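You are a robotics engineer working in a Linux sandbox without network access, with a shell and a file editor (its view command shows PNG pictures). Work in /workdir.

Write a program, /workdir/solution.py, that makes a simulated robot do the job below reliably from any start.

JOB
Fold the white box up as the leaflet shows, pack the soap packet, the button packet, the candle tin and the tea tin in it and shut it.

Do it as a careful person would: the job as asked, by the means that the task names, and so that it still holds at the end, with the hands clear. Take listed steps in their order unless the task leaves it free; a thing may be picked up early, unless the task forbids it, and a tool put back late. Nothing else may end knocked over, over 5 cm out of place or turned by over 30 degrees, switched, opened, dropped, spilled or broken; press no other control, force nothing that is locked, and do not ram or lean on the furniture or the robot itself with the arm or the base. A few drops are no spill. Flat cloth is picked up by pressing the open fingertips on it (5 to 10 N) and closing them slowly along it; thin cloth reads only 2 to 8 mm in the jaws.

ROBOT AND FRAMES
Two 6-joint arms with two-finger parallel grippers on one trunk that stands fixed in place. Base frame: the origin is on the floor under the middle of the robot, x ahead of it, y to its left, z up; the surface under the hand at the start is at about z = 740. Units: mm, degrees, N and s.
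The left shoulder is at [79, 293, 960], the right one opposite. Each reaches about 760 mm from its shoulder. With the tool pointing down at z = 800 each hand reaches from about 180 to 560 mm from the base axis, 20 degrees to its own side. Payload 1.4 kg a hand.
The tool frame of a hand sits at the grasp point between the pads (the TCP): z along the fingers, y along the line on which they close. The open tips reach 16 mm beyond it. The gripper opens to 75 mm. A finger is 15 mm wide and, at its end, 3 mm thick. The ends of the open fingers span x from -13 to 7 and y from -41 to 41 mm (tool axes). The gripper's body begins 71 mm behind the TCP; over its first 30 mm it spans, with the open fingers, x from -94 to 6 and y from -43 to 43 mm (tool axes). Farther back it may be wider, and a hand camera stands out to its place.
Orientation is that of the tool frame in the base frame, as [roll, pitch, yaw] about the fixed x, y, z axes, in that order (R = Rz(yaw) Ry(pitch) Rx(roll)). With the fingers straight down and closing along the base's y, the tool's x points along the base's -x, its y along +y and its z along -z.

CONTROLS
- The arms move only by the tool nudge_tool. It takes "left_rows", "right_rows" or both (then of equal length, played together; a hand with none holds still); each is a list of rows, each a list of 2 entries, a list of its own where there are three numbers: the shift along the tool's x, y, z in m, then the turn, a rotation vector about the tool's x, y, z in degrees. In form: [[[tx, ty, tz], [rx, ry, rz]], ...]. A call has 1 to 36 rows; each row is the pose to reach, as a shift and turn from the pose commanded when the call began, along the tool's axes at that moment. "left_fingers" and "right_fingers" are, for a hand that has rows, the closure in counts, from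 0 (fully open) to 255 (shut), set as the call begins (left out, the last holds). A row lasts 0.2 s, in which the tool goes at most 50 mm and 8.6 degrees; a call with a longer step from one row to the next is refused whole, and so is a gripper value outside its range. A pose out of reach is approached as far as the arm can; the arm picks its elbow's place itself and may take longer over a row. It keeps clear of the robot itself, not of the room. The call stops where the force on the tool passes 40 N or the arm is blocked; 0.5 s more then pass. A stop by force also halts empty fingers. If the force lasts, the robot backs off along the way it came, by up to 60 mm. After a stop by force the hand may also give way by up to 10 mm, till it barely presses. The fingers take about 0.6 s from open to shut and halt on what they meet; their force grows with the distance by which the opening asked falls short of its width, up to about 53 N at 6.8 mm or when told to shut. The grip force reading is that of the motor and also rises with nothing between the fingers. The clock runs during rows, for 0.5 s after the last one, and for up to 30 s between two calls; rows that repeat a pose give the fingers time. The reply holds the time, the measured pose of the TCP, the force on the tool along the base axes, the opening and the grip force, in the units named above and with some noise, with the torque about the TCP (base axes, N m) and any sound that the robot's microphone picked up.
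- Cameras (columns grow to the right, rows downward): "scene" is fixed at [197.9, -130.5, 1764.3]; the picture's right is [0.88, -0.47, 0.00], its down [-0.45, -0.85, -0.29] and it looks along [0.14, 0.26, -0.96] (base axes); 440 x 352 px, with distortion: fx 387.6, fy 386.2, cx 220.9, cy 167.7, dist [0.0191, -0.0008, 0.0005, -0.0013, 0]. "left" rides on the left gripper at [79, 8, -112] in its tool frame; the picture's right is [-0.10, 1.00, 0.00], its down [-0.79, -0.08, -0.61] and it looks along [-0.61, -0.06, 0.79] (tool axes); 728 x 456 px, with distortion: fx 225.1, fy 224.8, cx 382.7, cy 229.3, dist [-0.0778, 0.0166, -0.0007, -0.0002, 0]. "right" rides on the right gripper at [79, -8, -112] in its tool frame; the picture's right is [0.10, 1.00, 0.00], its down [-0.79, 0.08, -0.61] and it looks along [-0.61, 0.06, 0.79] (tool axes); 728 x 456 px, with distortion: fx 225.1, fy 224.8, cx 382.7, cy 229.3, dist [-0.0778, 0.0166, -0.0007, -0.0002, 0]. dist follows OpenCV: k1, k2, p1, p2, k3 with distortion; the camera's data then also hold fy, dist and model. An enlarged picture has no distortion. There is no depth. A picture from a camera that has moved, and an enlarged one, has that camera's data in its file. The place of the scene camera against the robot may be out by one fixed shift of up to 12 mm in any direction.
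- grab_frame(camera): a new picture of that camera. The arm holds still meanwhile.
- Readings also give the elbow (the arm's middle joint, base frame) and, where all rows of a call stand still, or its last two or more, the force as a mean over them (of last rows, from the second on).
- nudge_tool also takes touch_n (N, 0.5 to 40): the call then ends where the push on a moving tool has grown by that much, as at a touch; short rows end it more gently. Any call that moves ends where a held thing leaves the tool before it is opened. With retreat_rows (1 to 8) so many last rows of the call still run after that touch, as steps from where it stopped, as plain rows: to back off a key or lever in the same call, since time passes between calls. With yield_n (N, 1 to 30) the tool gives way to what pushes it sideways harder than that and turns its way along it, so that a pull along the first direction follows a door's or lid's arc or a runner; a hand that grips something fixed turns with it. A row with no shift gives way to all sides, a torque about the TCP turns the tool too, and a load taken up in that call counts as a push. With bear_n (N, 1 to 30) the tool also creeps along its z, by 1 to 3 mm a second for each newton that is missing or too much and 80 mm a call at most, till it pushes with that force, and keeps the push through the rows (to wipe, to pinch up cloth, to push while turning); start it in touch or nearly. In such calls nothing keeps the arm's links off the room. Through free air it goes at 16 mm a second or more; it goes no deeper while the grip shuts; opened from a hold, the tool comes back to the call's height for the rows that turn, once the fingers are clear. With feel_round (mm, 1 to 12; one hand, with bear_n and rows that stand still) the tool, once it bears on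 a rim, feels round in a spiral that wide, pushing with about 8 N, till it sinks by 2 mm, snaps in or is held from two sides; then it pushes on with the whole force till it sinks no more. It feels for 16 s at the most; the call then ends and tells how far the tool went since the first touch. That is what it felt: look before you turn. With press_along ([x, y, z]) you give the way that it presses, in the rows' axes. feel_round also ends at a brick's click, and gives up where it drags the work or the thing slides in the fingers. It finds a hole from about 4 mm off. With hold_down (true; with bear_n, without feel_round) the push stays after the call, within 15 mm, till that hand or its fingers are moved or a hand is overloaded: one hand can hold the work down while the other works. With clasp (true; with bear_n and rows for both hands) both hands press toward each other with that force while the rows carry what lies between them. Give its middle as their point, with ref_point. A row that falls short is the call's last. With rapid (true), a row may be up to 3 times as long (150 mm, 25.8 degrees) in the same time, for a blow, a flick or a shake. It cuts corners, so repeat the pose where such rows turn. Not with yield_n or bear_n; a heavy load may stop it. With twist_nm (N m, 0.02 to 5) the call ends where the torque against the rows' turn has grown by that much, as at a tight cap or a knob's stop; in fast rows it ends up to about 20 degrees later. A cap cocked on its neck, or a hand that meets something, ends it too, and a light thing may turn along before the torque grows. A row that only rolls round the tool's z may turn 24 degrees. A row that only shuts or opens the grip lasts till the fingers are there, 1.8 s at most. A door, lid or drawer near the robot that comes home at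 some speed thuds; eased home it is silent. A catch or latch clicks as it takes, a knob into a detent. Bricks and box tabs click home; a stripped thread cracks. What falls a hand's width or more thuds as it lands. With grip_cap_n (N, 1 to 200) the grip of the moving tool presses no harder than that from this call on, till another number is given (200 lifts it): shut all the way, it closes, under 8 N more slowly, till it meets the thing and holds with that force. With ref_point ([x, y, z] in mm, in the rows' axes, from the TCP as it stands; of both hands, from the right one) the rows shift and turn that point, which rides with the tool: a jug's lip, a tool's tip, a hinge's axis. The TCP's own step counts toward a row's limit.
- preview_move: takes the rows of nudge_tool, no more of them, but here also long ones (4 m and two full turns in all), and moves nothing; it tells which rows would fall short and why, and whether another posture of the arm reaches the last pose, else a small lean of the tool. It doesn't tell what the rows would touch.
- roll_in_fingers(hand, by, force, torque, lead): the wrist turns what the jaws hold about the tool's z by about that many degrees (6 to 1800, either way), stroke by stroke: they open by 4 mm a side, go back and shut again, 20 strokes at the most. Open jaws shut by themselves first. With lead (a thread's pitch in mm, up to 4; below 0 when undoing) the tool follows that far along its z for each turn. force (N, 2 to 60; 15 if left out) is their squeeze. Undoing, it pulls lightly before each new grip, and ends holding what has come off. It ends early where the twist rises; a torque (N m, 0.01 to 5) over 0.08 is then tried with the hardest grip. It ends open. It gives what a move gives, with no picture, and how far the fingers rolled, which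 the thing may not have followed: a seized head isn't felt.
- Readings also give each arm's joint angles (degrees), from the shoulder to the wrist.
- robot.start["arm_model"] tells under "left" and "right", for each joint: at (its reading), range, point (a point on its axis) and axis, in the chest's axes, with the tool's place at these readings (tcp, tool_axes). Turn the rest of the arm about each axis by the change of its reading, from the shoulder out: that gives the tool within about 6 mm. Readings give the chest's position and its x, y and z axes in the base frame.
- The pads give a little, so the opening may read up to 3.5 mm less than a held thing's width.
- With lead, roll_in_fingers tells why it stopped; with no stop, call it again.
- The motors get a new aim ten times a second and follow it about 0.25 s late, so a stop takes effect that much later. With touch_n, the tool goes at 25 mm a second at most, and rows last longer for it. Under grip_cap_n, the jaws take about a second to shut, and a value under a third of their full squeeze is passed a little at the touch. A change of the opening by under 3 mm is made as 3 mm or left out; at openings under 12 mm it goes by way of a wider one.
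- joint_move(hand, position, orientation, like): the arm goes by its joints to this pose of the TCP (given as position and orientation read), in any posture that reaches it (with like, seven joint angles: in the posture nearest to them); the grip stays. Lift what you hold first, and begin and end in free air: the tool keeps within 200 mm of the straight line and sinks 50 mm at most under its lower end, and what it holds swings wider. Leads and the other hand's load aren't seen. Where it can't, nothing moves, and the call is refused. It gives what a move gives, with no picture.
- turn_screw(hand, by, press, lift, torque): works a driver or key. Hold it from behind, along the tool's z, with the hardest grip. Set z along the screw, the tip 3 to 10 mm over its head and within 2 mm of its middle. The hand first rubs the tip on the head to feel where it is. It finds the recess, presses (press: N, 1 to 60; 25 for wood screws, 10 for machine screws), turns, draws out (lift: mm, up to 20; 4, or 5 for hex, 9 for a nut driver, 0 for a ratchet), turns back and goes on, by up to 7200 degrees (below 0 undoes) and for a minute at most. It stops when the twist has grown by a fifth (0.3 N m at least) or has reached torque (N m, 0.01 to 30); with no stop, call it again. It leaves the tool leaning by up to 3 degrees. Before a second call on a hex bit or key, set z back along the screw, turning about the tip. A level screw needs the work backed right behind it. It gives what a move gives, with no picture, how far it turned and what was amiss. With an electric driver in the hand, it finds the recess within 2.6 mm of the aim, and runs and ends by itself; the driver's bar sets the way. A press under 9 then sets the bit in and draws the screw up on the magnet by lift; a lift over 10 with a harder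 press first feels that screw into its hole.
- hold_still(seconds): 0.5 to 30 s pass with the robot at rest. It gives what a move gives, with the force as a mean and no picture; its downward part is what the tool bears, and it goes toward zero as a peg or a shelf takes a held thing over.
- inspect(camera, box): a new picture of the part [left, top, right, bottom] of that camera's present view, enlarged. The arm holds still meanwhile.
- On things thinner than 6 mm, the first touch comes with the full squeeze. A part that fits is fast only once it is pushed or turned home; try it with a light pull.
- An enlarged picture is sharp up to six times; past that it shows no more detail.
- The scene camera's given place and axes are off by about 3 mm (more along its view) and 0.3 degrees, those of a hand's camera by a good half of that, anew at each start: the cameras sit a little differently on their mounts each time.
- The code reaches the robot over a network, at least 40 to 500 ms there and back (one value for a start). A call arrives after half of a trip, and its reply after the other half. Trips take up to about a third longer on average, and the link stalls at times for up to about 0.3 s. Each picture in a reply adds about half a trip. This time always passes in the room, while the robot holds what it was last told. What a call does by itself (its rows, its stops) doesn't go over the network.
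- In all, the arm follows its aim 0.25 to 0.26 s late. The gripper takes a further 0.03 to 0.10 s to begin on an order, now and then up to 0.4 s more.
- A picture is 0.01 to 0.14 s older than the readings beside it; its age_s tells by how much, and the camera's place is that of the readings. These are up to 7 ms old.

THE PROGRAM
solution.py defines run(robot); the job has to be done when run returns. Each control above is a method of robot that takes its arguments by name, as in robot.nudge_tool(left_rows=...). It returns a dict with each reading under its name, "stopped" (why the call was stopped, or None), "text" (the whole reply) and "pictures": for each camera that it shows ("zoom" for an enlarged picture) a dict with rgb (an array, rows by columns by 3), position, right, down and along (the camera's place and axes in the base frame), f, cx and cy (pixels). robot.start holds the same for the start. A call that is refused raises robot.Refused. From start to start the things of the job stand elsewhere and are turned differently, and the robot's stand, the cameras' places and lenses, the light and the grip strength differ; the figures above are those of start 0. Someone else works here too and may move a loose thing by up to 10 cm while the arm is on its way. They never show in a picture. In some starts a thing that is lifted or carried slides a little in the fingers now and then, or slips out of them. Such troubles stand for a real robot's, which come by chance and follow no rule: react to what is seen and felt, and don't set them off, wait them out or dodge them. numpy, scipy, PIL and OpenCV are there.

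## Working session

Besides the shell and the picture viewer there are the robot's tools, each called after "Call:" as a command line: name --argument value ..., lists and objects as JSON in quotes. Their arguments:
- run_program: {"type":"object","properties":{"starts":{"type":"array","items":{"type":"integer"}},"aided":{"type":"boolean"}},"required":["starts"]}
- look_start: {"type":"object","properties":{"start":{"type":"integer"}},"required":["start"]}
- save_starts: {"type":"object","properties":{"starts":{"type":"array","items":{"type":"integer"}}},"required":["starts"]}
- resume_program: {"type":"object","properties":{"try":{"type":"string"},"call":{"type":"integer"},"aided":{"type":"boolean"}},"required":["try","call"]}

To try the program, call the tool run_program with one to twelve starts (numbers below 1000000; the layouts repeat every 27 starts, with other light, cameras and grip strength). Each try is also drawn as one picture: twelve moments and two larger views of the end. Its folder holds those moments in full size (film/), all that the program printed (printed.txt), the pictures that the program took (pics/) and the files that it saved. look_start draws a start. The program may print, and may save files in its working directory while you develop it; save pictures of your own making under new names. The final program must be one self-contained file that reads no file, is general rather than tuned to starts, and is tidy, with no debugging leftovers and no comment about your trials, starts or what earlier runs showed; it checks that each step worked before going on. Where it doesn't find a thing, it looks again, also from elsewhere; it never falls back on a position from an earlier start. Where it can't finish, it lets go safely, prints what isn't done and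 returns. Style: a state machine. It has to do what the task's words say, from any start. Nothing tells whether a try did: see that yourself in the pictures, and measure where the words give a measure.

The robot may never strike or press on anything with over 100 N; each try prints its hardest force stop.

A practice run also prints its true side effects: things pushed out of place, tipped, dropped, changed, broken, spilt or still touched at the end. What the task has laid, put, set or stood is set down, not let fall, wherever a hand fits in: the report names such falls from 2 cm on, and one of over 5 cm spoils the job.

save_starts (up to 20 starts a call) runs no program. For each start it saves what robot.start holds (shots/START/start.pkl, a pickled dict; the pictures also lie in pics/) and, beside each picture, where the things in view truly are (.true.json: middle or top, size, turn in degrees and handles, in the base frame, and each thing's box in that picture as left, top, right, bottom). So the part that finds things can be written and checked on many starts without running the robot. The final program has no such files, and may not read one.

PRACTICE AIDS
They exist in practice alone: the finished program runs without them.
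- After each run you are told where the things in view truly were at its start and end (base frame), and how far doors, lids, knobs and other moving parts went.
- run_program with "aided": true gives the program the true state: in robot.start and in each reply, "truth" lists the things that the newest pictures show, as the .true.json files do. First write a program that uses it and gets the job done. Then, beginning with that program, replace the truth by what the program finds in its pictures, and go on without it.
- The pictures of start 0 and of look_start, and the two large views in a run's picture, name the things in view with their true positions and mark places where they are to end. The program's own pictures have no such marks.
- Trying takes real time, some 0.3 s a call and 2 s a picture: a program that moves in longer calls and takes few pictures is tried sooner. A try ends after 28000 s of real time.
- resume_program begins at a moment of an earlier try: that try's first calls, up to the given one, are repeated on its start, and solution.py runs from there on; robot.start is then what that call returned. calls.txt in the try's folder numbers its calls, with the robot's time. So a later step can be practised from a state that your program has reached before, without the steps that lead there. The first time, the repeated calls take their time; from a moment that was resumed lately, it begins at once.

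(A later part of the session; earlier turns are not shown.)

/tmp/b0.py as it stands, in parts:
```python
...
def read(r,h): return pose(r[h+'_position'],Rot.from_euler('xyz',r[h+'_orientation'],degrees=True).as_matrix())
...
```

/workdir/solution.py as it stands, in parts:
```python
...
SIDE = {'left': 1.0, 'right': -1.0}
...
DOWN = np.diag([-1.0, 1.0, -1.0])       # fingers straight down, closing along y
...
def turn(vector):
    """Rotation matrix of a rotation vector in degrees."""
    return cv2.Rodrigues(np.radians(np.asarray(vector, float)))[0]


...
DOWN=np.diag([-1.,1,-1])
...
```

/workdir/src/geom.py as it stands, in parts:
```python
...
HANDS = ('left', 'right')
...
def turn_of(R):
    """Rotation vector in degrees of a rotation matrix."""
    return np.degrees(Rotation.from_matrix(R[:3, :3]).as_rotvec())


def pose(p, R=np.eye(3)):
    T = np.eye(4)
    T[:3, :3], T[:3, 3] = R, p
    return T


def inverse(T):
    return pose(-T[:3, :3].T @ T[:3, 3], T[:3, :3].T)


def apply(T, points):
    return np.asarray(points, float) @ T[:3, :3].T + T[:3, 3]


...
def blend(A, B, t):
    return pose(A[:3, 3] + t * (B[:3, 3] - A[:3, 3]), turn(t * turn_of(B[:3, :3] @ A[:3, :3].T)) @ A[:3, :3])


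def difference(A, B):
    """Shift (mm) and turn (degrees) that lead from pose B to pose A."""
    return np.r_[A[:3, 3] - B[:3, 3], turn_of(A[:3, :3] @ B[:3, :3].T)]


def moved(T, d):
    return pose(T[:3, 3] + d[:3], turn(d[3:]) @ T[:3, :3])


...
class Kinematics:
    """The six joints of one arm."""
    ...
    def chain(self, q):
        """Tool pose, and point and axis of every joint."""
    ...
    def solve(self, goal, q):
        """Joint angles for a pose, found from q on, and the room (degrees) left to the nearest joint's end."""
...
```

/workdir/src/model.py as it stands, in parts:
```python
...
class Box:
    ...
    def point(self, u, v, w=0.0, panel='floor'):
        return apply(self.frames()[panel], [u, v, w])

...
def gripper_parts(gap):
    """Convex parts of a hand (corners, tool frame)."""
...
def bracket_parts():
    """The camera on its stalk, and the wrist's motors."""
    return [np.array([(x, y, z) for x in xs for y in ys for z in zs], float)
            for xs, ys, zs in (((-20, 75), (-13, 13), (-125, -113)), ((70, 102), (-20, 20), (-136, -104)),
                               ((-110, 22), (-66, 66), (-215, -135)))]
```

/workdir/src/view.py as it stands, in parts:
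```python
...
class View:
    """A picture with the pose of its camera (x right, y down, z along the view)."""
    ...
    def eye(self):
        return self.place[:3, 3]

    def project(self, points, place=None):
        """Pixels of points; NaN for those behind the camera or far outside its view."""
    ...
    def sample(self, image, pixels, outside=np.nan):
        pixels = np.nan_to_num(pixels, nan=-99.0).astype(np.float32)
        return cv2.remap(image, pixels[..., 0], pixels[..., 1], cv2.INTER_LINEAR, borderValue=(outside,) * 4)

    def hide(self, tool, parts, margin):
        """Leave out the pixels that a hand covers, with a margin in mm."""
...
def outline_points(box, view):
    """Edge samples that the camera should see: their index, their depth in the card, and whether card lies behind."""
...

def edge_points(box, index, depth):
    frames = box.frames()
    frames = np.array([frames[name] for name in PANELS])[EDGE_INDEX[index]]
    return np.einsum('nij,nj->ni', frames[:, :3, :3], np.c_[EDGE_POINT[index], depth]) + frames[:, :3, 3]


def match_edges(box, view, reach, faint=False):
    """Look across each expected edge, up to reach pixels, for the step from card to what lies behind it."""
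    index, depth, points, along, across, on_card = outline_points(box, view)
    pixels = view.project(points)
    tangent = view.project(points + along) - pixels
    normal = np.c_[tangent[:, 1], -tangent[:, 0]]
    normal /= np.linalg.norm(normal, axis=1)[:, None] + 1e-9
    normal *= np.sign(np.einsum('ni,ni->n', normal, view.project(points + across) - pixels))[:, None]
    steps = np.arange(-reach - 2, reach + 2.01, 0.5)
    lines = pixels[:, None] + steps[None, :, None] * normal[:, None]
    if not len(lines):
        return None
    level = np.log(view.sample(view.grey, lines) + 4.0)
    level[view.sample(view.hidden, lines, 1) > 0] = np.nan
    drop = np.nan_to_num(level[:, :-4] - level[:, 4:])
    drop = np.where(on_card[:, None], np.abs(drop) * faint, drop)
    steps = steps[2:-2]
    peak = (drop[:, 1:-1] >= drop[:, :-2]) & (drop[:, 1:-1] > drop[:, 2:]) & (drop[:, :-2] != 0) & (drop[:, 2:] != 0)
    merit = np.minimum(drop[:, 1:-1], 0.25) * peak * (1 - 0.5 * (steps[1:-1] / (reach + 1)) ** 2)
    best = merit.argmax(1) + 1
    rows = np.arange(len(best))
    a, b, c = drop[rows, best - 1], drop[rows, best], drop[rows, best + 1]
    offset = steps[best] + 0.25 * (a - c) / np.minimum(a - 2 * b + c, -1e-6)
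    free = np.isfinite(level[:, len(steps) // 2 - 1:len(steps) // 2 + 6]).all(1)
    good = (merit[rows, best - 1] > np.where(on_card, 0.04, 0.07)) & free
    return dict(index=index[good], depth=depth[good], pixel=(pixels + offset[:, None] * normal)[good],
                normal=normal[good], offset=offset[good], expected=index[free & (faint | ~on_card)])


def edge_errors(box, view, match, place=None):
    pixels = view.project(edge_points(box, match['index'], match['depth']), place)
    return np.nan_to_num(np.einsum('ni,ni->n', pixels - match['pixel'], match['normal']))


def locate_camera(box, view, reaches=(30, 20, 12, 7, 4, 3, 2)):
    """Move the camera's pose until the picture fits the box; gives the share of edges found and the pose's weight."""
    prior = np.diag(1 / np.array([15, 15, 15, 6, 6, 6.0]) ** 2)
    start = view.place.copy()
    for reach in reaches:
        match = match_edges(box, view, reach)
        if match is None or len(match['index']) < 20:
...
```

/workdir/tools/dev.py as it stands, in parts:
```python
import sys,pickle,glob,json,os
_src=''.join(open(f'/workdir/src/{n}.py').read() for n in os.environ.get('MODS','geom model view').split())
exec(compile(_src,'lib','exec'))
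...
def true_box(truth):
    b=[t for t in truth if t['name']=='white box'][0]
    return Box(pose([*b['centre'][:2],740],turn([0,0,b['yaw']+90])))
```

```bash
cd /workdir; python3 - <<'E'
s=open('src/view.py').read()
s=s[:s.index('def edge_points(')]+'''def match_edges(box, view, reach, faint=False):
    """Look across each expected edge, up to reach pixels, for the step from card to what lies behind it."""
    index, depth, points, along, across, on_card = outline_points(box, view)
    pixels = view.project(points)
    keep = np.isfinite(pixels[:, 0]) & (faint | ~on_card)
    index, depth, points, along, across, on_card, pixels = (
        a[keep] for a in (index, depth, points, along, across, on_card, pixels))
    if not len(index):
        return dict(index=index, depth=depth, pixel=pixels, normal=pixels, expected=index)
    tangent = view.project(points + along) - pixels
    normal = np.c_[tangent[:, 1], -tangent[:, 0]]
    normal /= np.linalg.norm(normal, axis=1)[:, None] + 1e-9
    normal *= np.sign(np.einsum('ni,ni->n', normal, view.project(points + across) - pixels))[:, None]
    steps = np.arange(-reach - 2, reach + 2.01, 0.5)
    lines = pixels[:, None] + steps[None, :, None] * normal[:, None]
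    level = np.log(view.sample(view.grey, lines) + 4.0)
    level[view.sample(view.hidden, lines, 1) > 0] = np.nan
    drop = np.nan_to_num(level[:, :-4] - level[:, 4:])
    drop = np.where(on_card[:, None], np.abs(drop), drop)
    steps = steps[2:-2]
    peak = (drop[:, 1:-1] >= drop[:, :-2]) & (drop[:, 1:-1] > drop[:, 2:]) & (drop[:, :-2] != 0) & (drop[:, 2:] != 0)
    merit = np.minimum(drop[:, 1:-1], 0.25) * peak * (1 - 0.5 * (steps[1:-1] / (reach + 1)) ** 2)
    best = merit.argmax(1) + 1
    rows = np.arange(len(best))
    a, b, c = drop[rows, best - 1], drop[rows, best], drop[rows, best + 1]
    offset = steps[best] + 0.25 * (a - c) / np.minimum(a - 2 * b + c, -1e-6)
    free = np.isfinite(level[:, len(steps) // 2 - 1:len(steps) // 2 + 6]).all(1)
    good = (merit[rows, best - 1] > np.where(on_card, 0.04, 0.07)) & free
    return dict(index=index[good], depth=depth[good], pixel=(pixels + offset[:, None] * normal)[good],
                normal=normal[good], expected=index[free])


def edge_errors(box, view, match):
    """For each matched edge sample: its place, how far (pixels) the model lies from it, and that error's gradient."""
    frames = box.frames()
    frames = np.array([frames[name] for name in PANELS])[EDGE_INDEX[match['index']]]
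    points = np.einsum('nij,nj->ni', frames[:, :3, :3], np.c_[EDGE_POINT[match['index']], match['depth']]) + frames[:, :3, 3]
    pixels = view.project(points + np.r_[np.zeros((1, 3)), 0.1 * np.eye(3)][:, None])
    errors = np.nan_to_num(np.einsum('kni,ni->kn', pixels - match['pixel'], match['normal']))
    return points, errors[0], (errors[1:] - errors[0]).T / 0.1
'''
open('src/view.py','w').write(s)
E
cat > src/arm.py <<'E'


# ---------------------------------------------------------------- the arms

class Failure(Exception):
    """A step of the job could not be done."""


class Arm(Kinematics):
    """One arm: what it reads, what it was told, and where its hand truly is."""

    def __init__(self, start, hand):
        super().__init__(start, hand)
        self.hand = hand
        self.offsets = np.zeros(6)          # degrees between the motors' readings and the links
        self.take(start)
        self.told, self.told_q = self.reading, self.q

    def take(self, reply):
        angles = reply[self.hand + '_orientation']
        self.reading = pose(reply[self.hand + '_position'], Rotation.from_euler('xyz', angles, degrees=True).as_matrix())
        self.q = self.solve(self.reading, np.array(reply[self.hand + '_joint angles'])[self.used])[0]
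        self.gap = reply[self.hand + '_finger_gap']
        self.force = np.array(reply[self.hand + '_wrist_force'])

    def sag(self, q):
        """Degrees that the joints give under the hand's weight."""
        T, points, axes = self.chain(q)
        lever = (apply(T, [-44, 0, -95]) - points) / 1000
        return np.einsum('ni,ni->n', axes, np.cross(lever, -10.0 * Z)) * [0, 0, 0.1, 0.45, 0.35, 0]

    def linked(self, q):
        return q + self.offsets + self.sag(q)

    @property
    def place(self):
        """Where the hand truly is."""
        return self.chain(self.linked(self.q))[0]

    @property
    def aim(self):
        """Where the hand would truly be if it had followed its command."""
        return self.chain(self.linked(self.told_q))[0]

    def motors_for(self, goal, near):
        """The motors' angles that truly put the hand at goal, and the room left to the joints' ends."""
        links, room = self.solve(goal, near + self.offsets)
        q = links - self.offsets - self.sag(links)
        return q, min((q - self.low).min(), (self.high - q).min()) if room > -90 else room


class Rig:
    """Both arms. Paths are true poses of the hands in the base frame."""

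    def __init__(self, robot):
        self.robot = robot
        self.arms = {hand: Arm(robot.start, hand) for hand in HANDS}
        self.reply = robot.start

    def take(self, reply):
        self.reply = reply
        for arm in self.arms.values():
            arm.take(reply)
        return reply

    def plan(self, paths, speed, spin):
        """Motor angles for each row along the paths, which are played side by side, leg for leg."""
        legs = max(len(path) for path in paths.values())
        paths = {hand: [self.arms[hand].aim] + path + path[-1:] * (legs - len(path)) for hand, path in paths.items()}
        rows = {hand: [self.arms[hand].told_q] for hand in paths}
        clock = [0.0]
        for leg in range(legs):
            steps = [difference(path[leg + 1], path[leg]) for path in paths.values()]
            clock.append(clock[-1] + max(max(np.linalg.norm(d[:3]) / speed, np.linalg.norm(d[3:]) / spin, 0.01) for d in steps) / 0.2)
            if clock[-1] - clock[-2] > 0.7:
                clock[-1] = np.ceil(clock[-1])
        for t in np.minimum(np.arange(1, np.ceil(clock[-1]) + 1), clock[-1]):
            leg = min(np.searchsorted(clock, t) - 1, legs - 1)
            for hand, path in paths.items():
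                goal = blend(path[leg], path[leg + 1], (t - clock[leg]) / (clock[leg + 1] - clock[leg]))
                q, room = self.arms[hand].motors_for(goal, rows[hand][-1])
                if room < 1.5:
                    raise Failure(f'the {hand} hand cannot reach {goal[:3, 3].round()} (joints {q.round()})')
                rows[hand].append(q)
        return {hand: qs[1:] for hand, qs in rows.items()}

    def move(self, paths, speed=150.0, spin=35.0, gaps=None, dwell=0, **options):
        """Move the hands through their poses (mm/s, degrees/s); gaps are the openings (mm) to set at the beginning."""
        paths = {hand: path if isinstance(path, list) else [path] for hand, path in paths.items()}
        for hand, gap in (gaps or {}).items():
            paths.setdefault(hand, [self.arms[hand].aim])
            options[hand + '_fingers'] = int(round(np.clip(255 * (1 - gap / 75), 0, 255)))
        rows = {hand: qs + qs[-1:] * dwell for hand, qs in self.plan(paths, speed, spin).items()}
        count = len(next(iter(rows.values())))
        for first in range(0, count, 36):
            for hand, qs in rows.items():
                arm = self.arms[hand]
                steps = [inverse(arm.told) @ arm.chain(q)[0] for q in qs[first:first + 36]]
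                options[hand + '_rows'] = [[(T[:3, 3] / 1000).tolist(), turn_of(T).tolist()] for T in steps]
            self.take(self.robot.nudge_tool(**options))
            for hand, qs in rows.items():
                arm = self.arms[hand]
                arm.told_q = arm.q if self.reply['stopped'] else qs[first:first + 36][-1]
                arm.told = arm.chain(arm.told_q)[0]
            if self.reply['stopped']:
                return self.reply['stopped']
        return None

    def grip(self, gaps, **options):
        return self.move({}, gaps=gaps, dwell=3, **options)
E
cat > src/track.py <<'E'


# ---------------------------------------------------------------- following the box

ANCESTORS = np.array([[False] * len(CREASES)] * len(PANELS))
for _row, _name in enumerate(PANELS):
    while _name != 'floor':
        ANCESTORS[_row, CREASES.index(_name)] = True
        _name = PANELS[_name][0]


class Tracker:
    """Fits the box, the arms' errors and the cameras' mounts to pictures, and keeps how sure each of them is.

    The state's parts: the box's shift and turn, its creases, each arm's joint offsets, each camera's mount.
    """
    PLACE, FOLDS = slice(0, 6), slice(6, 6 + len(CREASES))
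    JOINTS = {'left': slice(20, 26), 'right': slice(26, 32)}
    MOUNT = {'left': slice(32, 38), 'right': slice(38, 44), 'scene': slice(44, 50)}
    SIZE = 50
    PLAY = np.array([0.1, 0.08, 0.08, 0.12, 0.12, 0.12])    # degrees of backlash, anew in every picture

    def __init__(self, rig, box):
        self.rig, self.box = rig, box
        self.mounts = {camera: np.eye(4) for camera in self.MOUNT}
        hand_mount = [1.3, 1.3, 1.3, 0.15, 0.15, 0.15]
        joints = [1, 1, 1.5, 2.5, 2.5, 2.5]
        self.spread = np.diag(np.r_[15, 15, 1.0, 0.01, 0.01, 2, np.full(len(CREASES), 0.01), joints, joints,
                                    hand_mount, hand_mount, 7, 7, 7, 0.3, 0.3, 0.3] ** 2)

    def doubt(self, shift=0.0, spin=0.0, folds=None):
        """The box may have slid or turned, and its creases may have moved, by about so much."""
        self.spread[[0, 1, 5], [0, 1, 5]] += np.array([shift, shift, spin]) ** 2
        for name, degrees in (folds or {}).items():
            k = self.FOLDS.start + CREASES.index(name)
            self.spread[k, k] += degrees ** 2

    def shot(self, camera, picture):
        """A view that knows its camera, with the hands masked out."""
        view = View(picture)
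        view.camera = camera
        if camera != 'scene':
            arm = self.rig.arms[camera]
            view.q, view.on_hand = arm.q, inverse(arm.reading) @ view.told
        self.seat(view, np.zeros(6))
        for hand, arm in self.rig.arms.items():
            if hand == camera:
                view.hide(arm.place, gripper_parts(arm.gap), 2.5)
            else:
                view.hide(arm.place, gripper_parts(arm.gap) + bracket_parts(), 5.0)
                joints = arm.chain(arm.q)[1]
                for a, b in ((1, 2), (2, 3), (3, 4)):
                    for p in np.linspace(joints[a], joints[b], 6):
                        view.hide(pose(p), [42.0 * CUBE], 0.0)
        return view

    def seat(self, view, play):
        """Give a view its camera's true pose."""
        if view.camera == 'scene':
            view.place = view.told @ self.mounts['scene']
        else:
            arm = self.rig.arms[view.camera]
            view.tool, view.joints, view.axes = arm.chain(arm.linked(view.q) + play)
            view.place = view.tool @ view.on_hand @ self.mounts[view.camera]

    def step(self, d):
        angles = {name: self.box.angles[name] + change for name, change in zip(CREASES, d[self.FOLDS])}
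        self.box = Box(moved(self.box.place, d[self.PLACE]), angles)
        for hand, part in self.JOINTS.items():
            self.rig.arms[hand].offsets = self.rig.arms[hand].offsets + d[part]
        for camera, part in self.MOUNT.items():
            self.mounts[camera] = self.mounts[camera] @ moved(np.eye(4), d[part])

    def slopes(self, view, match):
        """The edges' errors, and how they change with the state and with the joints' play."""
        points, errors, gradient = edge_errors(self.box, view, match)

        def turning(centres, axes):
            return np.radians(np.einsum('nki,ki->nk', np.cross(points[:, None] - centres, gradient[:, None]), axes))

        J, play = np.zeros((len(errors), self.SIZE)), np.zeros((len(errors), 6))
        J[:, self.PLACE] = np.c_[gradient, turning(self.box.place[None, :3, 3], np.eye(3))]
        frames = self.box.frames()
        centres = np.array([apply(frames[name], [*PANELS[name][1], CARD / 2]) for name in CREASES])
        axes = np.array([frames[name][:3, :3] @ PANELS[name][2] for name in CREASES])
        J[:, self.FOLDS] = turning(centres, axes) * ANCESTORS[EDGE_INDEX[match['index']]]
        J[:, self.MOUNT[view.camera]] = -np.c_[gradient @ view.place[:3, :3], turning(view.eye[None], view.place[:3, :3].T)]
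        if view.camera != 'scene':
            J[:, self.JOINTS[view.camera]] = play = -turning(view.joints, view.axes)
        return errors, J, play

    def save(self):
        return self.box, self.spread.copy(), dict(self.mounts), [arm.offsets for arm in self.rig.arms.values()]

    def restore(self, saved):
        self.box, self.spread, self.mounts = saved[0], saved[1].copy(), dict(saved[2])
        for arm, offsets in zip(self.rig.arms.values(), saved[3]):
            arm.offsets = offsets

    def fit(self, views, reaches=(8, 5, 3, 2), faint=False):
        """Bring the state to what the views show. Gives the share of the expected edges that were found in place."""
        size = self.SIZE + 6 * len(views)
        prior = np.diag(np.r_[np.zeros(self.SIZE), np.tile(self.PLAY ** -2, len(views))])
        prior[:self.SIZE, :self.SIZE] = np.linalg.inv(self.spread)
        total = np.zeros(size)
        plays = total[self.SIZE:].reshape(-1, 6)
        for view, play in zip(views, plays):
            self.seat(view, play)
        for reach in reaches:
            matches = [match_edges(self.box, view, reach, faint) for view in views]
            for _ in range(3):
                H, g, fitting = prior.copy(), prior @ total, []
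                for k, (view, match) in enumerate(zip(views, matches)):
                    errors, J, play = self.slopes(view, match)
                    J = np.c_[J, np.zeros((len(J), 6 * k)), play, np.zeros((len(J), 6 * (len(views) - k - 1)))]
                    weight = 1 / (1 + (errors / (0.3 * reach)) ** 2) ** 2 / (0.2 + 0.3 * reach) ** 2
                    H += J.T @ (J * weight[:, None])
                    g += J.T @ (weight * errors)
                    fitting.append(match['index'][np.abs(errors) < 1.2])
                d = -np.linalg.solve(H, g)
                total += d
                self.step(d)
                for view, play in zip(views, plays):
                    self.seat(view, play)
        self.spread = np.linalg.inv(H)[:self.SIZE, :self.SIZE]
        self.found = np.bincount(EDGE_INDEX[np.concatenate(fitting)], minlength=len(PANELS))
        self.expected = np.bincount(EDGE_INDEX[np.concatenate([m['expected'] for m in matches])], minlength=len(PANELS))
        return self.found.sum() / max(self.expected.sum(), 30)
E
cat >> src/geom.py <<'E'


CUBE = np.array([(x, y, z) for x in (-1, 1) for y in (-1, 1) for z in (-1, 1)], float)
E
sed -i "s/'geom model view'/'geom model view arm track'/" tools/dev.py
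cat > /tmp/c2.py <<'E'
exec(open('/workdir/tools/dev.py').read())
import time
np.set_printoptions(precision=2)
class R: pass
for s in (15,16):
    st,data=pickle.load(open(f'runs/007_start{s}/data.pkl','rb')); box=true_box(st['truth']); r=R(); r.start=st
    rig=Rig(r); tr=Tracker(rig,Box(moved(box.place,np.array([6,-7,0,0,0,1.]))))
    for k in range(16):
      for d in (data[k],data[16+k]):
        rig.take(d['r']); v=tr.shot(d['h'],d['pic']); t=time.time()
        sh=tr.fit([v],(30,20,12,7,4,3,2) if k<2 else (8,5,3,2))
        if k in(0,1,3,5,7,15): print(k,d['h'],'%.2f'%sh,difference(tr.box.place,box.place)[[0,1,2,5]],rig.arms[d['h']].offsets,tr.mounts[d['h']][:3,3])
    print(time.time()-t,np.sqrt(np.diag(tr.spread))[[0,1,2,5,32,33,34]])
E
python3 /tmp/c2.py
```

```text
0 left 0.99 [12.37 -3.62  0.06 -0.07] [-0.03 -0.03 -0.41 -2.93 -0.15  0.53] [-0.   -0.1   0.07]
0 right 0.95 [ 8.96 -7.48  0.1  -0.23] [-1.09  0.47 -0.24  0.4   2.73  1.28] [0.12 0.19 0.22]
1 left 0.98 [ 8.01 -6.88  0.   -0.6 ] [ 0.6  -0.39  0.29 -3.31 -0.14  0.56] [-0.16 -0.07 -0.12]
1 right 0.97 [ 6.05 -6.7  -0.27 -1.42] [-0.76  0.81 -0.64  0.91  2.48  2.76] [-0.29  0.05 -0.68]
3 left 0.95 [ 5.26 -9.04 -0.12 -1.65] [ 1.22 -0.14  0.23 -3.36 -0.17  0.04] [-0.18  1.34 -1.1 ]
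3 right 0.95 [ 5.24 -9.22 -0.08 -1.63] [-1.02  0.44 -0.26  0.74  2.59  2.75] [-0.6  -0.89 -1.55]
5 left 0.97 [  5.55 -10.19  -0.38  -1.81] [ 1.29  0.12 -0.03 -3.36 -0.22  0.01] [-0.31  1.41 -1.14]
5 right 0.98 [  5.33 -10.47  -0.4   -1.82] [-1.16  0.35 -0.08  0.68  2.55  2.73] [-0.54 -1.29 -1.47]
7 left 0.94 [ 5.32 -9.87 -0.58 -1.77] [ 1.21  0.02  0.16 -3.44 -0.21  0.03] [-0.48  1.06 -1.02]
7 right 0.98 [  5.03 -10.15  -0.6   -1.82] [-1.13  0.37 -0.02  0.55  2.53  2.74] [-0.52 -1.15 -1.83]
15 left 0.97 [  4.26 -11.11  -0.8   -1.99] [ 1.45  0.    0.16 -3.41 -0.15  0.01] [-0.42  1.19 -0.63]
15 right 0.98 [  4.25 -11.1   -0.65  -1.99] [-1.22  0.29  0.2   0.52  2.44  2.79] [-0.39 -1.72 -2.36]
0.054137229919433594 [0.5  0.59 0.67 0.1  0.38 0.31 0.39]
0 left 0.98 [-6.23 -5.49  0.01  0.5 ] [-0.39  0.35  0.42  0.86 -0.45  1.75] [0.01 0.07 0.06]
0 right 0.99 [-2.96 -5.71  0.05  1.56] [ 0.06  0.12  0.49 -0.34  1.35  0.57] [ 0.03 -0.11 -0.05]
1 left 0.98 [-3.48  0.56  0.53  0.42] [-1.19  0.44  0.13  1.47 -0.39  0.71] [-0.01 -0.05  0.99]
1 right 0.97 [-2.54  1.76  0.65  0.47] [ 1.07  0.14 -0.01  0.14  2.25  2.43] [-0.23 -1.25  0.09]
3 left 0.93 [-2.36  0.83  0.7   0.39] [-0.92  0.67 -0.34  1.66 -0.24  0.85] [1.03 1.05 0.57]
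3 right 0.96 [-2.84  0.48  0.82  0.26] [ 0.94 -0.    0.03  0.23  2.27  2.47] [-0.08 -1.98 -0.41]
5 left 0.98 [-2.86 -0.16  1.13  0.23] [-0.75  0.79 -0.56  1.77 -0.25  0.88] [1.11 1.01 0.13]
5 right 0.97 [-3.01 -0.28  1.21  0.18] [ 0.84 -0.19  0.27  0.14  2.29  2.47] [ 0.12 -2.   -0.49]
7 left 0.98 [-3.68  0.37  1.13  0.31] [-0.81  0.4  -0.08  1.62 -0.24  0.95] [0.87 0.48 0.85]
7 right 0.97 [-3.37  0.82  1.14  0.36] [ 1.    0.03 -0.05  0.33  2.24  2.45] [-0.01 -2.32 -0.74]
15 left 0.95 [-3.96  1.26  1.17  0.38] [-0.88  0.27  0.12  1.6  -0.18  0.96] [0.93 0.43 0.78]
15 right 0.95 [-3.95  1.2   1.09  0.39] [1.12 0.03 0.03 0.26 2.3  2.49] [ 0.02 -2.16 -1.07]
0.050871849060058594 [0.45 0.56 0.64 0.09 0.37 0.32 0.4 ]
```

```bash
cd /workdir; cat > /tmp/c2.py <<'E'
exec(open('/workdir/tools/dev.py').read())
import time
np.set_printoptions(precision=2)
class R: pass
for s in (15,16):
  for N in (5,8,16):
    st,data=pickle.load(open(f'runs/007_start{s}/data.pkl','rb')); box=true_box(st['truth']); r=R(); r.start=st
    rig=Rig(r); tr=Tracker(rig,Box(moved(box.place,np.array([6,-7,0,0,0,1.])))); P0=tr.spread.copy(); V=[]
    for k in range(N):
      for d in (data[k],data[16+k]):
        rig.take(d['r']); v=tr.shot(d['h'],d['pic']); V.append(v)
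        sh=tr.fit([v],(30,20,12,7,4,3,2) if k<2 else (8,5,3,2))
    t=time.time(); tr.spread=P0; sh=tr.fit(V,(3,2,2))
    print(N,'%.2f'%sh,difference(tr.box.place,box.place)[[0,1,2,5]],[(rig.arms[h].offsets,tr.mounts[h][:3,3]) for h in HANDS],time.time()-t)
E
python3 /tmp/c2.py
cat > src/devrig.py <<'E'


# ---------------------------------------------------------------- development helpers
import pickle, base64
np.set_printoptions(precision=1, suppress=True, linewidth=200)
SHORT = {'wall top': 'rim', 'inner wall': 'inner', 'front wall': 'front', 'back wall': 'back', 'lid flap': 'flap',
         'left lid wing': 'left wing', 'right lid wing': 'right wing'}
def true_angles(truth):
    return {SHORT.get(t['name'][10:], t['name'][10:]): t['now'] for t in truth if 'now' in t and t['name'].startswith('white box')}
def true_place(truth):
    b = [t for t in truth if t['name'] == 'white box']
    return b[0] if b else None
def abbr(n): return ''.join(w[0] for w in n.split()).upper() if ' ' in n else n
class Counting:
    def __init__(s, robot, n=0):
        s.robot, s.n, s.start, s.Refused, s.truth, s.last = robot, n, robot.start, robot.Refused, robot.start.get('truth'), None
    def __getattr__(s, name):
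        def call(**kw):
            s.n += 1
            r = getattr(s.robot, name)(**kw)
            s.truth = r.get('truth'); s.last = r
            return r
        return call
E
cat > exp/lab.py <<'E'


def tool(p, lean=(0, 0), yaw=0.0, tip=(1.5, 0, 16)):
    """Hand pose with a tool point at p; lean: the wrist is moved toward +x / +y by so many degrees."""
    R = turn([-lean[1], lean[0], 0]) @ turn([0, 0, yaw]) @ DOWN
    return pose(np.asarray(p, float) - R @ np.asarray(tip, float), R)

class Lab:
    def __init__(s, robot, state=None):
        s.robot = Counting(robot); s.rig = Rig(s.robot); s.shots = []
        if state is None:
            b = true_place(robot.start['truth'])
            s.tr = Tracker(s.rig, Box(pose([*b['centre'][:2], 740], turn([0, 0, b['yaw'] + 90]))))
    @classmethod
    def resume(cls, robot, blob):
        s = cls.__new__(cls); n, s.rig, s.tr = pickle.loads(base64.b64decode(blob))
        s.robot = s.rig.robot = Counting(robot, n); s.shots = []
        return s
    def mark(s, name):
        robot, reply = s.rig.robot, s.rig.reply; s.rig.robot = s.rig.reply = None
        pickle.dump((s.robot.n, s.rig, s.tr), open(f'mark_{name}.pkl', 'wb'))
        s.rig.robot, s.rig.reply = robot, reply
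        print('mark', name, 'call', s.robot.n)
    def B(s, T):
        return [s.tr.box.place @ t for t in T] if isinstance(T, list) else s.tr.box.place @ T
    def go(s, left=None, right=None, **kw):
        stop = s.rig.move({h: s.B(p) for h, p in (('left', left), ('right', right)) if p is not None}, **kw)
        if stop: print('STOP', stop)
        for k in s.rig.reply:
            if 'sound' in k or 'heard' in k: print(k, s.rig.reply[k])
    def say(s, label, hands=HANDS):
        t = s.robot.truth or []; b = true_place(t); out = f'[{s.robot.n}] {label}: '
        if b: out += f"box {b['centre']} {b['yaw']} t{b['tilt']} "
        out += ' '.join(f'{abbr(k)}={v:.0f}' for k, v in sorted(true_angles(t).items()) if abs(v) > 0.6)
        for h in hands:
            a = s.rig.arms[h]; I = inverse(s.tr.box.place); tip = np.array([1.5, 0, 16])
            out += f" | {h[0]} tip {apply(I @ a.place, tip)} lag {apply(I @ a.place, tip) - apply(I @ a.aim, tip)} F {a.force}"
        print(out)
    def snap(s, cam, at=None, half=70, label=''):
        if at is None:
            pic = s.robot.grab_frame(camera=cam)['pictures'][cam]
        else:
            v = s.last_view(cam); p = s.tr.box.point(*at); c = v.project(p); k = half * v.focal[0] / np.linalg.norm(p - v.eye)
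            H, W = v.grey.shape; a = W / H
            c = np.clip(c, [min(k * a, W / 2), min(k, H / 2)], [max(W - k * a, W / 2), max(H - k, H / 2)])
            box = [max(0, c[0] - k * a), max(0, c[1] - k), min(W, c[0] + k * a), min(H, c[1] + k)]
            pic = s.robot.inspect(camera=cam, box=[int(x) for x in box])['pictures']['zoom']
        return s.tr.shot(cam, pic)
    def last_view(s, cam):
        v = View(s.tr.first[cam] | {'rgb': np.zeros((*s.tr.first[cam]['shape'], 3), np.uint8)})
        v.camera = cam
        if cam != 'scene': v.q, v.on_hand = s.rig.arms[cam].q, s.tr.first[cam]['on_hand']
        s.tr.seat(v, np.zeros(6)); return v
    def calibrate(s):
        s.tr.first = {}
        for cam, pic in s.robot.start['pictures'].items():
            s.tr.first[cam] = {k: v for k, v in pic.items() if k != 'rgb'} | {'shape': pic['rgb'].shape[:2]}
            if cam != 'scene': s.tr.first[cam]['on_hand'] = inverse(s.rig.arms[cam].reading) @ View(pic).told
        P0 = s.tr.spread.copy(); V = []
        for k, (p, lean, yaw) in enumerate([((0, 110, 150), (0, 10), 0), ((-20, 130, 70), (-10, 35), -45), ((110, 90, 70), (-25, 25), 20),
                                   ((150, 120, 110), (0, 15), -60), ((-60, 80, 60), (-25, 20), 10), ((40, 100, 60), (10, 20), -10)]):
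            s.go(**{h: tool(np.array(p) * [1, SIDE[h], 1], (lean[0], lean[1] * SIDE[h]), yaw * SIDE[h]) for h in HANDS}, dwell=1)
            for h in HANDS:
                V.append(s.snap(h)); s.tr.fit(V[-1:], (30, 20, 12, 7, 4, 3, 2) if k < 2 else (8, 5, 3, 2))
        s.tr.spread = P0; share = s.tr.fit(V, (3, 2, 2))
        print('calibrated', round(share, 2), s.tr.box.place[:3, 3], turn_of(s.tr.box.place), [(s.rig.arms[h].offsets, s.tr.mounts[h][:3, 3]) for h in HANDS])
E
cat > tools/mk.py <<'E'
# mk.py exp_file [mark_file]: build solution.py for an experiment
import sys,base64,pickle,os
mods=os.environ.get('MODS','geom model view arm track').split()
s=''.join(open(f'/workdir/src/{n}.py').read() for n in mods+['devrig'])+open('/workdir/exp/lab.py').read()+'\n'
if len(sys.argv)>2: s+='BLOB=%r\n'%base64.b64encode(open(sys.argv[2],'rb').read()).decode()
open('/workdir/solution.py','w').write(s+open(sys.argv[1]).read())
E
cat > exp/e3.py <<'E'
def run(robot):
    L=Lab(robot); L.calibrate(); L.mark('cal')
    G=50; tip=(1.5,-G/2,16)
    L.go(left=tool((0,30,40),(0,20)),right=tool((0,-152,30),(0,-20),tip=tip),gaps={'left':0,'right':G})
    L.say('above')
    for z in (10,3,-4,-10): L.go(left=tool((0,30,z),(0,20)),speed=40,dwell=1); L.say(f'left z{z}',['left'])
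    for z in (5,0,-3): L.go(right=tool((0,-152,z),(0,-20),tip=tip),speed=40,dwell=1); L.say(f'right z{z}',['right'])
    L.snap('right',(0,-140,0),40)
    for v in (-145,-140,-134): L.go(right=tool((0,v,-3),(0,-20),tip=tip),speed=20,dwell=1); L.say(f'right v{v}',['right'])
    L.snap('right',(0,-140,0),40); L.mark('edge')
    for v,z in ((-134,2),(-134,7),(-132,12),(-130,18),(-125,24)):
        L.go(right=tool((0,v,z),(0,-20),tip=tip),speed=20,dwell=1); L.snap('right',(0,-130,10),50); L.say(f'right v{v} z{z}',['right'])
E
python3 tools/mk.py exp/e3.py
```

```text
5 0.96 [  4.1  -10.64  -0.12  -1.87] [(array([ 1.54,  0.02,  0.08, -3.37, -0.13,  0.1 ]), array([-0.24,  1.49, -1.7 ])), (array([-1.09,  0.22,  0.13,  0.57,  2.55,  2.83]), array([-0.55, -1.43, -2.32]))] 0.407850980758667
8 0.97 [  4.46 -10.83  -0.96  -1.97] [(array([ 1.37,  0.05,  0.23, -3.54, -0.22, -0.01]), array([-0.6 ,  1.09, -1.04])), (array([-1.19,  0.29,  0.21,  0.37,  2.5 ,  2.81]), array([-0.43, -1.34, -2.37]))] 0.64103102684021
16 0.96 [  4.05 -11.47  -0.99  -2.05] [(array([ 1.5 ,  0.04,  0.13, -3.42, -0.16, -0.01]), array([-0.47,  1.23, -0.55])), (array([-1.28,  0.31,  0.27,  0.42,  2.37,  2.8 ]), array([-0.27, -1.92, -2.7 ]))] 1.4478635787963867
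5 0.95 [-2.92  0.15  1.07  0.26] [(array([-0.79,  0.68, -0.46,  1.81, -0.27,  0.79]), array([1.07, 1.1 , 0.83])), (array([ 0.88, -0.05, -0.02,  0.24,  2.22,  2.43]), array([-0.01, -2.51, -0.63]))] 0.4189934730529785
8 0.96 [-3.3   0.82  1.67  0.4 ] [(array([-0.89,  0.34, -0.11,  1.71, -0.26,  0.96]), array([0.86, 0.55, 0.95])), (array([ 0.98,  0.02, -0.19,  0.46,  2.22,  2.39]), array([ 0.11, -2.51, -0.81]))] 0.5851192474365234
16 0.95 [-4.08  1.23  1.39  0.4 ] [(array([-0.87,  0.26,  0.09,  1.65, -0.18,  0.99]), array([0.95, 0.44, 0.75])), (array([1.13, 0.01, 0.  , 0.3 , 2.3 , 2.48]), array([ 0.09, -2.16, -1.2 ]))] 1.3290505409240723
```

Call:
run_program --starts '[16]' --aided true

```text
start 16: the program crashed; ended at 10 s after 9 calls; force stops 0; side effects: none; picture: runs/008_start16/film.png
truly, at the start (base frame, mm): white box middle [410.0, -14.0, 741.0], turned -90.0 degrees; soap packet middle [286.0, 251.0, 749.0], turned 163.0 degrees; white box inside top [412.0, -14.0, 743.0], turned -90.0 degrees; button packet middle [383.0, -380.0, 749.0], turned -162.0 degrees; candle tin middle [529.0, 279.0, 750.0], turned 177.0 degrees; tea tin middle [344.0, -254.0, 750.0], turned 95.0 degrees; white box right front ear middle [315.0, -134.0, 741.0], turned to -0.0 degrees (shut 90.0, open 0.0); white box left front ear middle [316.0, 106.0, 741.0], turned to -0.0 degrees (shut 90.0, open 0.0); white box right side middle [410.0, -134.0, 741.0], turned to 0.0 degrees (shut 90.0, open 0.0); white box left side middle [411.0, 106.0, 741.0], turned to 0.0 degrees (shut 90.0, open 0.0); white box left back ear middle [503.0, 106.0, 741.0], turned to 0.0 degrees (shut 90.0, open 0.0); white box right back ear middle [502.0, -134.0, 741.0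], turned to 0.0 degrees (shut 90.0, open 0.0); white box front wall middle [318.0, -14.0, 741.0], turned to -0.0 degrees (shut 90.0, open 0.0); white box wall top middle [291.0, -14.0, 741.0], turned to -0.0 degrees (shut 90.0, open 0.0); white box inner wall middle [264.0, -14.0, 741.0], turned to -0.0 degrees (shut 90.0, open 0.0); white box back wall middle [503.0, -14.0, 741.0], turned to -0.0 degrees (shut 90.0, open 0.0)
truly, at the end (base frame, mm): white box middle [410.0, -14.0, 741.0], turned -90.0 degrees; soap packet middle [286.0, 251.0, 749.0], turned 163.0 degrees; white box inside top [412.0, -14.0, 743.0], turned -90.0 degrees; candle tin middle [529.0, 279.0, 750.0], turned 177.0 degrees; tea tin middle [344.0, -254.0, 750.0], turned 95.0 degrees; white box left back ear middle [503.0, 106.0, 741.0], turned to 0.0 degrees (shut 90.0, open 0.0); white box right back ear middle [502.0, -134.0, 741.0], turned to 0.0 degrees (shut 90.0, open 0.0); white box right lid wing middle [593.0, -124.0, 741.0], turned to 0.0 degrees (shut 90.0, open 0.0); white box left lid wing middle [594.0, 95.0, 741.0], turned to 0.0 degrees (shut 90.0, open 0.0); white box back wall middle [503.0, -14.0, 741.0], turned to -0.0 degrees (shut 90.0, open 0.0); white box left side middle [411.0, 106.0, 741.0], turned to 0.0 degrees (shut 90.0, open 0.0); white box right side middle [410.0, -134.0, 741.0], turned to 0.0 degrees (shut 90.0, open 0.0); white box lid middle [591.0, -14.0, 741.0], turned to -0.0 degrees (shut 90.0, open 0.0); white box lid flap middle [674.0, -14.0, 741.0], turned to 0.0 degrees (shut 90.0, open 0.0); white box left front ear middle [316.0, 106.0, 741.0], turned to -0.0 degrees (shut 90.0, open 0.0); white box right front ear middle [315.0, -134.0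, 741.0], turned to -0.0 degrees (shut 90.0, open 0.0)
truly, parts that move: white box right front ear turns from 90 (shut) to 0 (open) degrees: -0 at the start, -0 to -0 on the way, -0 at the end; white box left front ear turns from 90 (shut) to 0 (open) degrees: -0 at the start, -0 to -0 on the way, -0 at the end; white box right side turns from 90 (shut) to 0 (open) degrees: 0 at the start, 0 to 0 on the way, 0 at the end; white box left side turns from 90 (shut) to 0 (open) degrees: 0 at the start, 0 to 0 on the way, 0 at the end; white box left back ear turns from 90 (shut) to 0 (open) degrees: 0 at the start, 0 to 0 on the way, 0 at the end; white box right back ear turns from 90 (shut) to 0 (open) degrees: 0 at the start, 0 to 0 on the way, 0 at the end; white box front wall turns from 90 (shut) to 0 (open) degrees: -0 at the start, -0 to -0 on the way, -0 at the end; white box wall top turns from 90 (shut) to 0 (open) degrees: -0 at the start, -0 to -0 on the way, -0 at the end
Traceback (most recent call last):
  File "solution.py", line 700, in run
    L=Lab(robot); L.calibrate(); L.mark('cal')
                  ~~~~~~~~~~~^^
  File "solution.py", line 693, in calibrate
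    s.go(**{h: tool(np.array(p) * [1, SIDE[h], 1], (lean[0], lean[1] * SIDE[h]), yaw * SIDE[h]) for h in HANDS}, dwell=1)
    ~~~~^^^^^^^^^^^^^^^^^^^^^^^^^^^^^^^^^^^^^^^^^^^^^^^^^^^^^^^^^^^^^^^^^^^^^^^^^^^^^^^^^^^^^^^^^^^^^^^^^^^^^^^^^^^^^^^^^
  File "solution.py", line 658, in go
    stop = s.rig.move({h: s.B(p) for h, p in (('left', left), ('right', right)) if p is not None}, **kw)
  File "solution.py", line 463, in move
    rows = {hand: qs + qs[-1:] * dwell for hand, qs in self.plan(paths, speed, spin).items()}
                                                       ~~~~~~~~~^^^^^^^^^^^^^^^^^^^^
  File "solution.py", line 453, in plan
    raise Failure(f'the {hand} hand cannot reach {goal[:3, 3].round()} (joints {q.round()})')
<run_path>.Failure: the left hand cannot reach [547. 104. 859.] (joints [ 19.  69.  23.  76.  73. -28.])
```

```bash
cd /workdir; cat > /tmp/r.py <<'E'
exec(open('/workdir/tools/dev.py').read())
exec(open('/workdir/exp/lab.py').read())
st=pickle.load(open('shots/16/start.pkl','rb')); K=Kinematics(st,'left')
print('left hand, tip at z=742 / 830: x range reachable for y (columns) ; rows lean(x,y)')
ys=(-100,-50,0,50,100,150,250)
for z in (742,830):
  print('z',z,ys)
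  for lean in ((0,0),(0,20),(0,45),(0,-20),(0,-40),(20,0),(20,20),(40,20),(-20,0),(-20,20),(-45,20)):
    out=[]
    for y in ys:
        ok=[x for x in range(140,760,10) if K.solve(tool((x,y,z),lean),[30,40,80,50,90,20])[1]>4]
        out.append(f'{ok[0]}-{ok[-1]}' if ok else '   -   ')
    print(f'{str(lean):10}',*out)
E
python3 /tmp/r.py
```

```text
left hand, tip at z=742 / 830: x range reachable for y (columns) ; rows lean(x,y)
z 742 (-100, -50, 0, 50, 100, 150, 250)
(0, 0)     140-360 140-410 140-450 140-480 140-510 140-520 140-540
(0, 20)    140-450 140-480 140-500 140-520 140-530 140-540 140-540
(0, 45)    140-510 140-530 140-540 140-550 150-550 150-550 140-530
(0, -20)   140-200 140-300 140-370 140-420 140-460 140-490 140-530
(0, -40)      -       -       -    140-270 140-360 140-420 140-490
(20, 0)    140-280 140-320 140-360 140-390 140-410 140-430 140-450
(20, 20)   140-360 140-390 140-420 140-430 140-450 140-450 140-450
(40, 20)   140-280 140-300 140-320 140-330 140-340 140-340 140-340
(-20, 0)   140-460 140-510 140-540 140-570 140-600 140-610 210-630
(-20, 20)  140-530 140-570 140-590 140-610 150-620 210-630 230-630
(-45, 20)  140-630 140-670 140-690 140-710 260-720 310-730 330-740
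z 830 (-100, -50, 0, 50, 100, 150, 250)
(0, 0)     140-340 140-390 140-430 140-460 140-490 140-500 140-520
(0, 20)    140-430 140-460 140-490 140-510 140-520 140-530 140-530
(0, 45)    140-500 140-520 140-540 140-540 140-550 140-540 140-520
(0, -20)      -    140-210 140-310 140-370 140-420 140-460 140-510
(0, -40)      -       -       -       -    140-250 140-350 140-470
(20, 0)    140-240 140-290 140-320 140-350 140-370 140-390 140-410
(20, 20)   140-350 140-380 140-400 140-410 140-420 140-420 140-410
(40, 20)   140-260 140-280 140-290 140-300 140-300 140-300 140-290
(-20, 0)   140-430 140-490 140-530 140-560 140-580 140-600 140-620
(-20, 20)  140-520 140-550 140-580 140-600 140-610 140-620 140-620
(-45, 20)  140-630 140-660 140-690 140-710 140-720 140-730 300-730
```

```bash
cd /workdir
python3 - <<'E'
s=open('exp/lab.py').read()
a=s.index("        for k, (p, lean, yaw) in"); b=s.index("            for h in HANDS:\n                V.append")
s=s[:a]+"""        y0 = s.tr.box.place[1, 3]
        for k, (p, lean, yaw) in enumerate([((390, 110, 150), (0, 10), 0), ((340, 130, 70), (-10, 35), -45), ((500, 90, 70), (-25, 25), 20),
                                   ((470, 120, 110), (0, 15), -60), ((340, 80, 60), (-25, 20), 10), ((410, 100, 60), (10, 20), -10)]):
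            s.rig.move({h: tool(np.array(p) * [1, SIDE[h], 1] + [0, y0, 740], (lean[0], lean[1] * SIDE[h]), yaw * SIDE[h]) for h in HANDS}, dwell=1)
"""+s[b:]
open('exp/lab.py','w').write(s)
E
python3 tools/mk.py exp/e3.py
```

```text
(no output)
```

Call:
run_program --starts '[20]' --aided true

```text
start 20: the program crashed; ended at 24 s after 18 calls; force stops 0; side effects: none; picture: runs/009_start20/film.png
truly, at the start (base frame, mm): white box middle [367.0, -48.0, 741.0], turned -92.0 degrees; soap packet middle [405.0, 237.0, 749.0], turned 151.0 degrees; white box inside top [369.0, -48.0, 743.0], turned -92.0 degrees; button packet middle [279.0, -283.0, 749.0], turned 14.0 degrees; candle tin middle [323.0, 162.0, 750.0], turned -76.0 degrees; tea tin middle [466.0, -270.0, 750.0], turned -94.0 degrees; white box left front ear middle [277.0, 75.0, 741.0], turned to -0.0 degrees (shut 90.0, open 0.0); white box right side middle [363.0, -168.0, 741.0], turned to 0.0 degrees (shut 90.0, open 0.0); white box left side middle [372.0, 72.0, 741.0], turned to 0.0 degrees (shut 90.0, open 0.0); white box right front ear middle [268.0, -165.0, 741.0], turned to -0.0 degrees (shut 90.0, open 0.0); white box right back ear middle [455.0, -171.0, 741.0], turned to 0.0 degrees (shut 90.0, open 0.0); white box front wall middle [275.0, -45.0, 741.0], turned to -0.0 degrees (shut 90.0, open 0.0); white box left back ear middle [464.0, 68.0, 741.0], turned to 0.0 degrees (shut 90.0, open 0.0); white box wall top middle [248.0, -44.0, 741.0], turned to -0.0 degrees (shut 90.0, open 0.0); white box inner wall middle [221.0, -43.0, 741.0], turned to -0.0 degrees (shut 90.0, open 0.0); white box back wall middle [460.0, -52.0, 741.0], turned to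 -0.0 degrees (shut 90.0, open 0.0)
truly, at the end (base frame, mm): white box middle [367.0, -48.0, 741.0], turned -92.0 degrees; soap packet middle [405.0, 237.0, 749.0], turned 151.0 degrees; white box inside top [369.0, -48.0, 743.0], turned -92.0 degrees; button packet middle [279.0, -283.0, 749.0], turned 14.0 degrees; candle tin middle [323.0, 162.0, 750.0], turned -76.0 degrees; tea tin middle [466.0, -270.0, 750.0], turned -94.0 degrees; white box left side middle [372.0, 72.0, 741.0], turned to 0.0 degrees (shut 90.0, open 0.0); white box right back ear middle [455.0, -171.0, 741.0], turned to 0.0 degrees (shut 90.0, open 0.0); white box left back ear middle [464.0, 68.0, 741.0], turned to 0.0 degrees (shut 90.0, open 0.0); white box right side middle [363.0, -168.0, 741.0], turned to 0.0 degrees (shut 90.0, open 0.0); white box back wall middle [460.0, -52.0, 741.0], turned to -0.0 degrees (shut 90.0, open 0.0); white box right lid wing middle [546.0, -164.0, 741.0], turned to 0.0 degrees (shut 90.0, open 0.0); white box left front ear middle [277.0, 75.0, 741.0], turned to -0.0 degrees (shut 90.0, open 0.0); white box left lid wing middle [554.0, 55.0, 741.0], turned to 0.0 degrees (shut 90.0, open 0.0); white box right front ear middle [268.0, -165.0, 741.0], turned to -0.0 degrees (shut 90.0, open 0.0); white box lid middle [548.0, -55.0, 741.0], turned to -0.0 degrees (shut 90.0, open 0.0)
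truly, parts that move: white box left front ear turns from 90 (shut) to 0 (open) degrees: -0 at the start, -0 to -0 on the way, -0 at the end; white box right side turns from 90 (shut) to 0 (open) degrees: 0 at the start, 0 to 0 on the way, 0 at the end; white box left side turns from 90 (shut) to 0 (open) degrees: 0 at the start, 0 to 0 on the way, 0 at the end; white box right front ear turns from 90 (shut) to 0 (open) degrees: -0 at the start, -0 to -0 on the way, -0 at the end; white box right back ear turns from 90 (shut) to 0 (open) degrees: 0 at the start, 0 to 0 on the way, 0 at the end; white box front wall turns from 90 (shut) to 0 (open) degrees: -0 at the start, -0 to -0 on the way, -0 at the end; white box left back ear turns from 90 (shut) to 0 (open) degrees: 0 at the start, 0 to 0 on the way, 0 at the end; white box wall top turns from 90 (shut) to 0 (open) degrees: -0 at the start, -0 to -0 on the way, -0 at the end
calibrated 0.95 [366.2 -56.  740.2] [-0.  0. -4.] [(array([ 1.9, -0.6,  0.8, -3.3,  0.4, -2.3]), array([-0.4, -0.3, -4.8])), (array([-1.9, -0. ,  0.8,  1.2,  0.6,  1.7]), array([ 1.7,  0.8, -4.7]))]
Traceback (most recent call last):
  File "solution.py", line 701, in run
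    L=Lab(robot); L.calibrate(); L.mark('cal')
                                 ~~~~~~^^^^^^^
  File "solution.py", line 652, in mark
    pickle.dump((s.robot.n, s.rig, s.tr), open(f'mark_{name}.pkl', 'wb'))
    ~~~~~~~~~~~^^^^^^^^^^^^^^^^^^^^^^^^^^^^^^^^^^^^^^^^^^^^^^^^^^^^^^^^^^
_pickle.PicklingError: Can't pickle <class '<run_path>.Rig'>: import of module '<run_path>' failed
```

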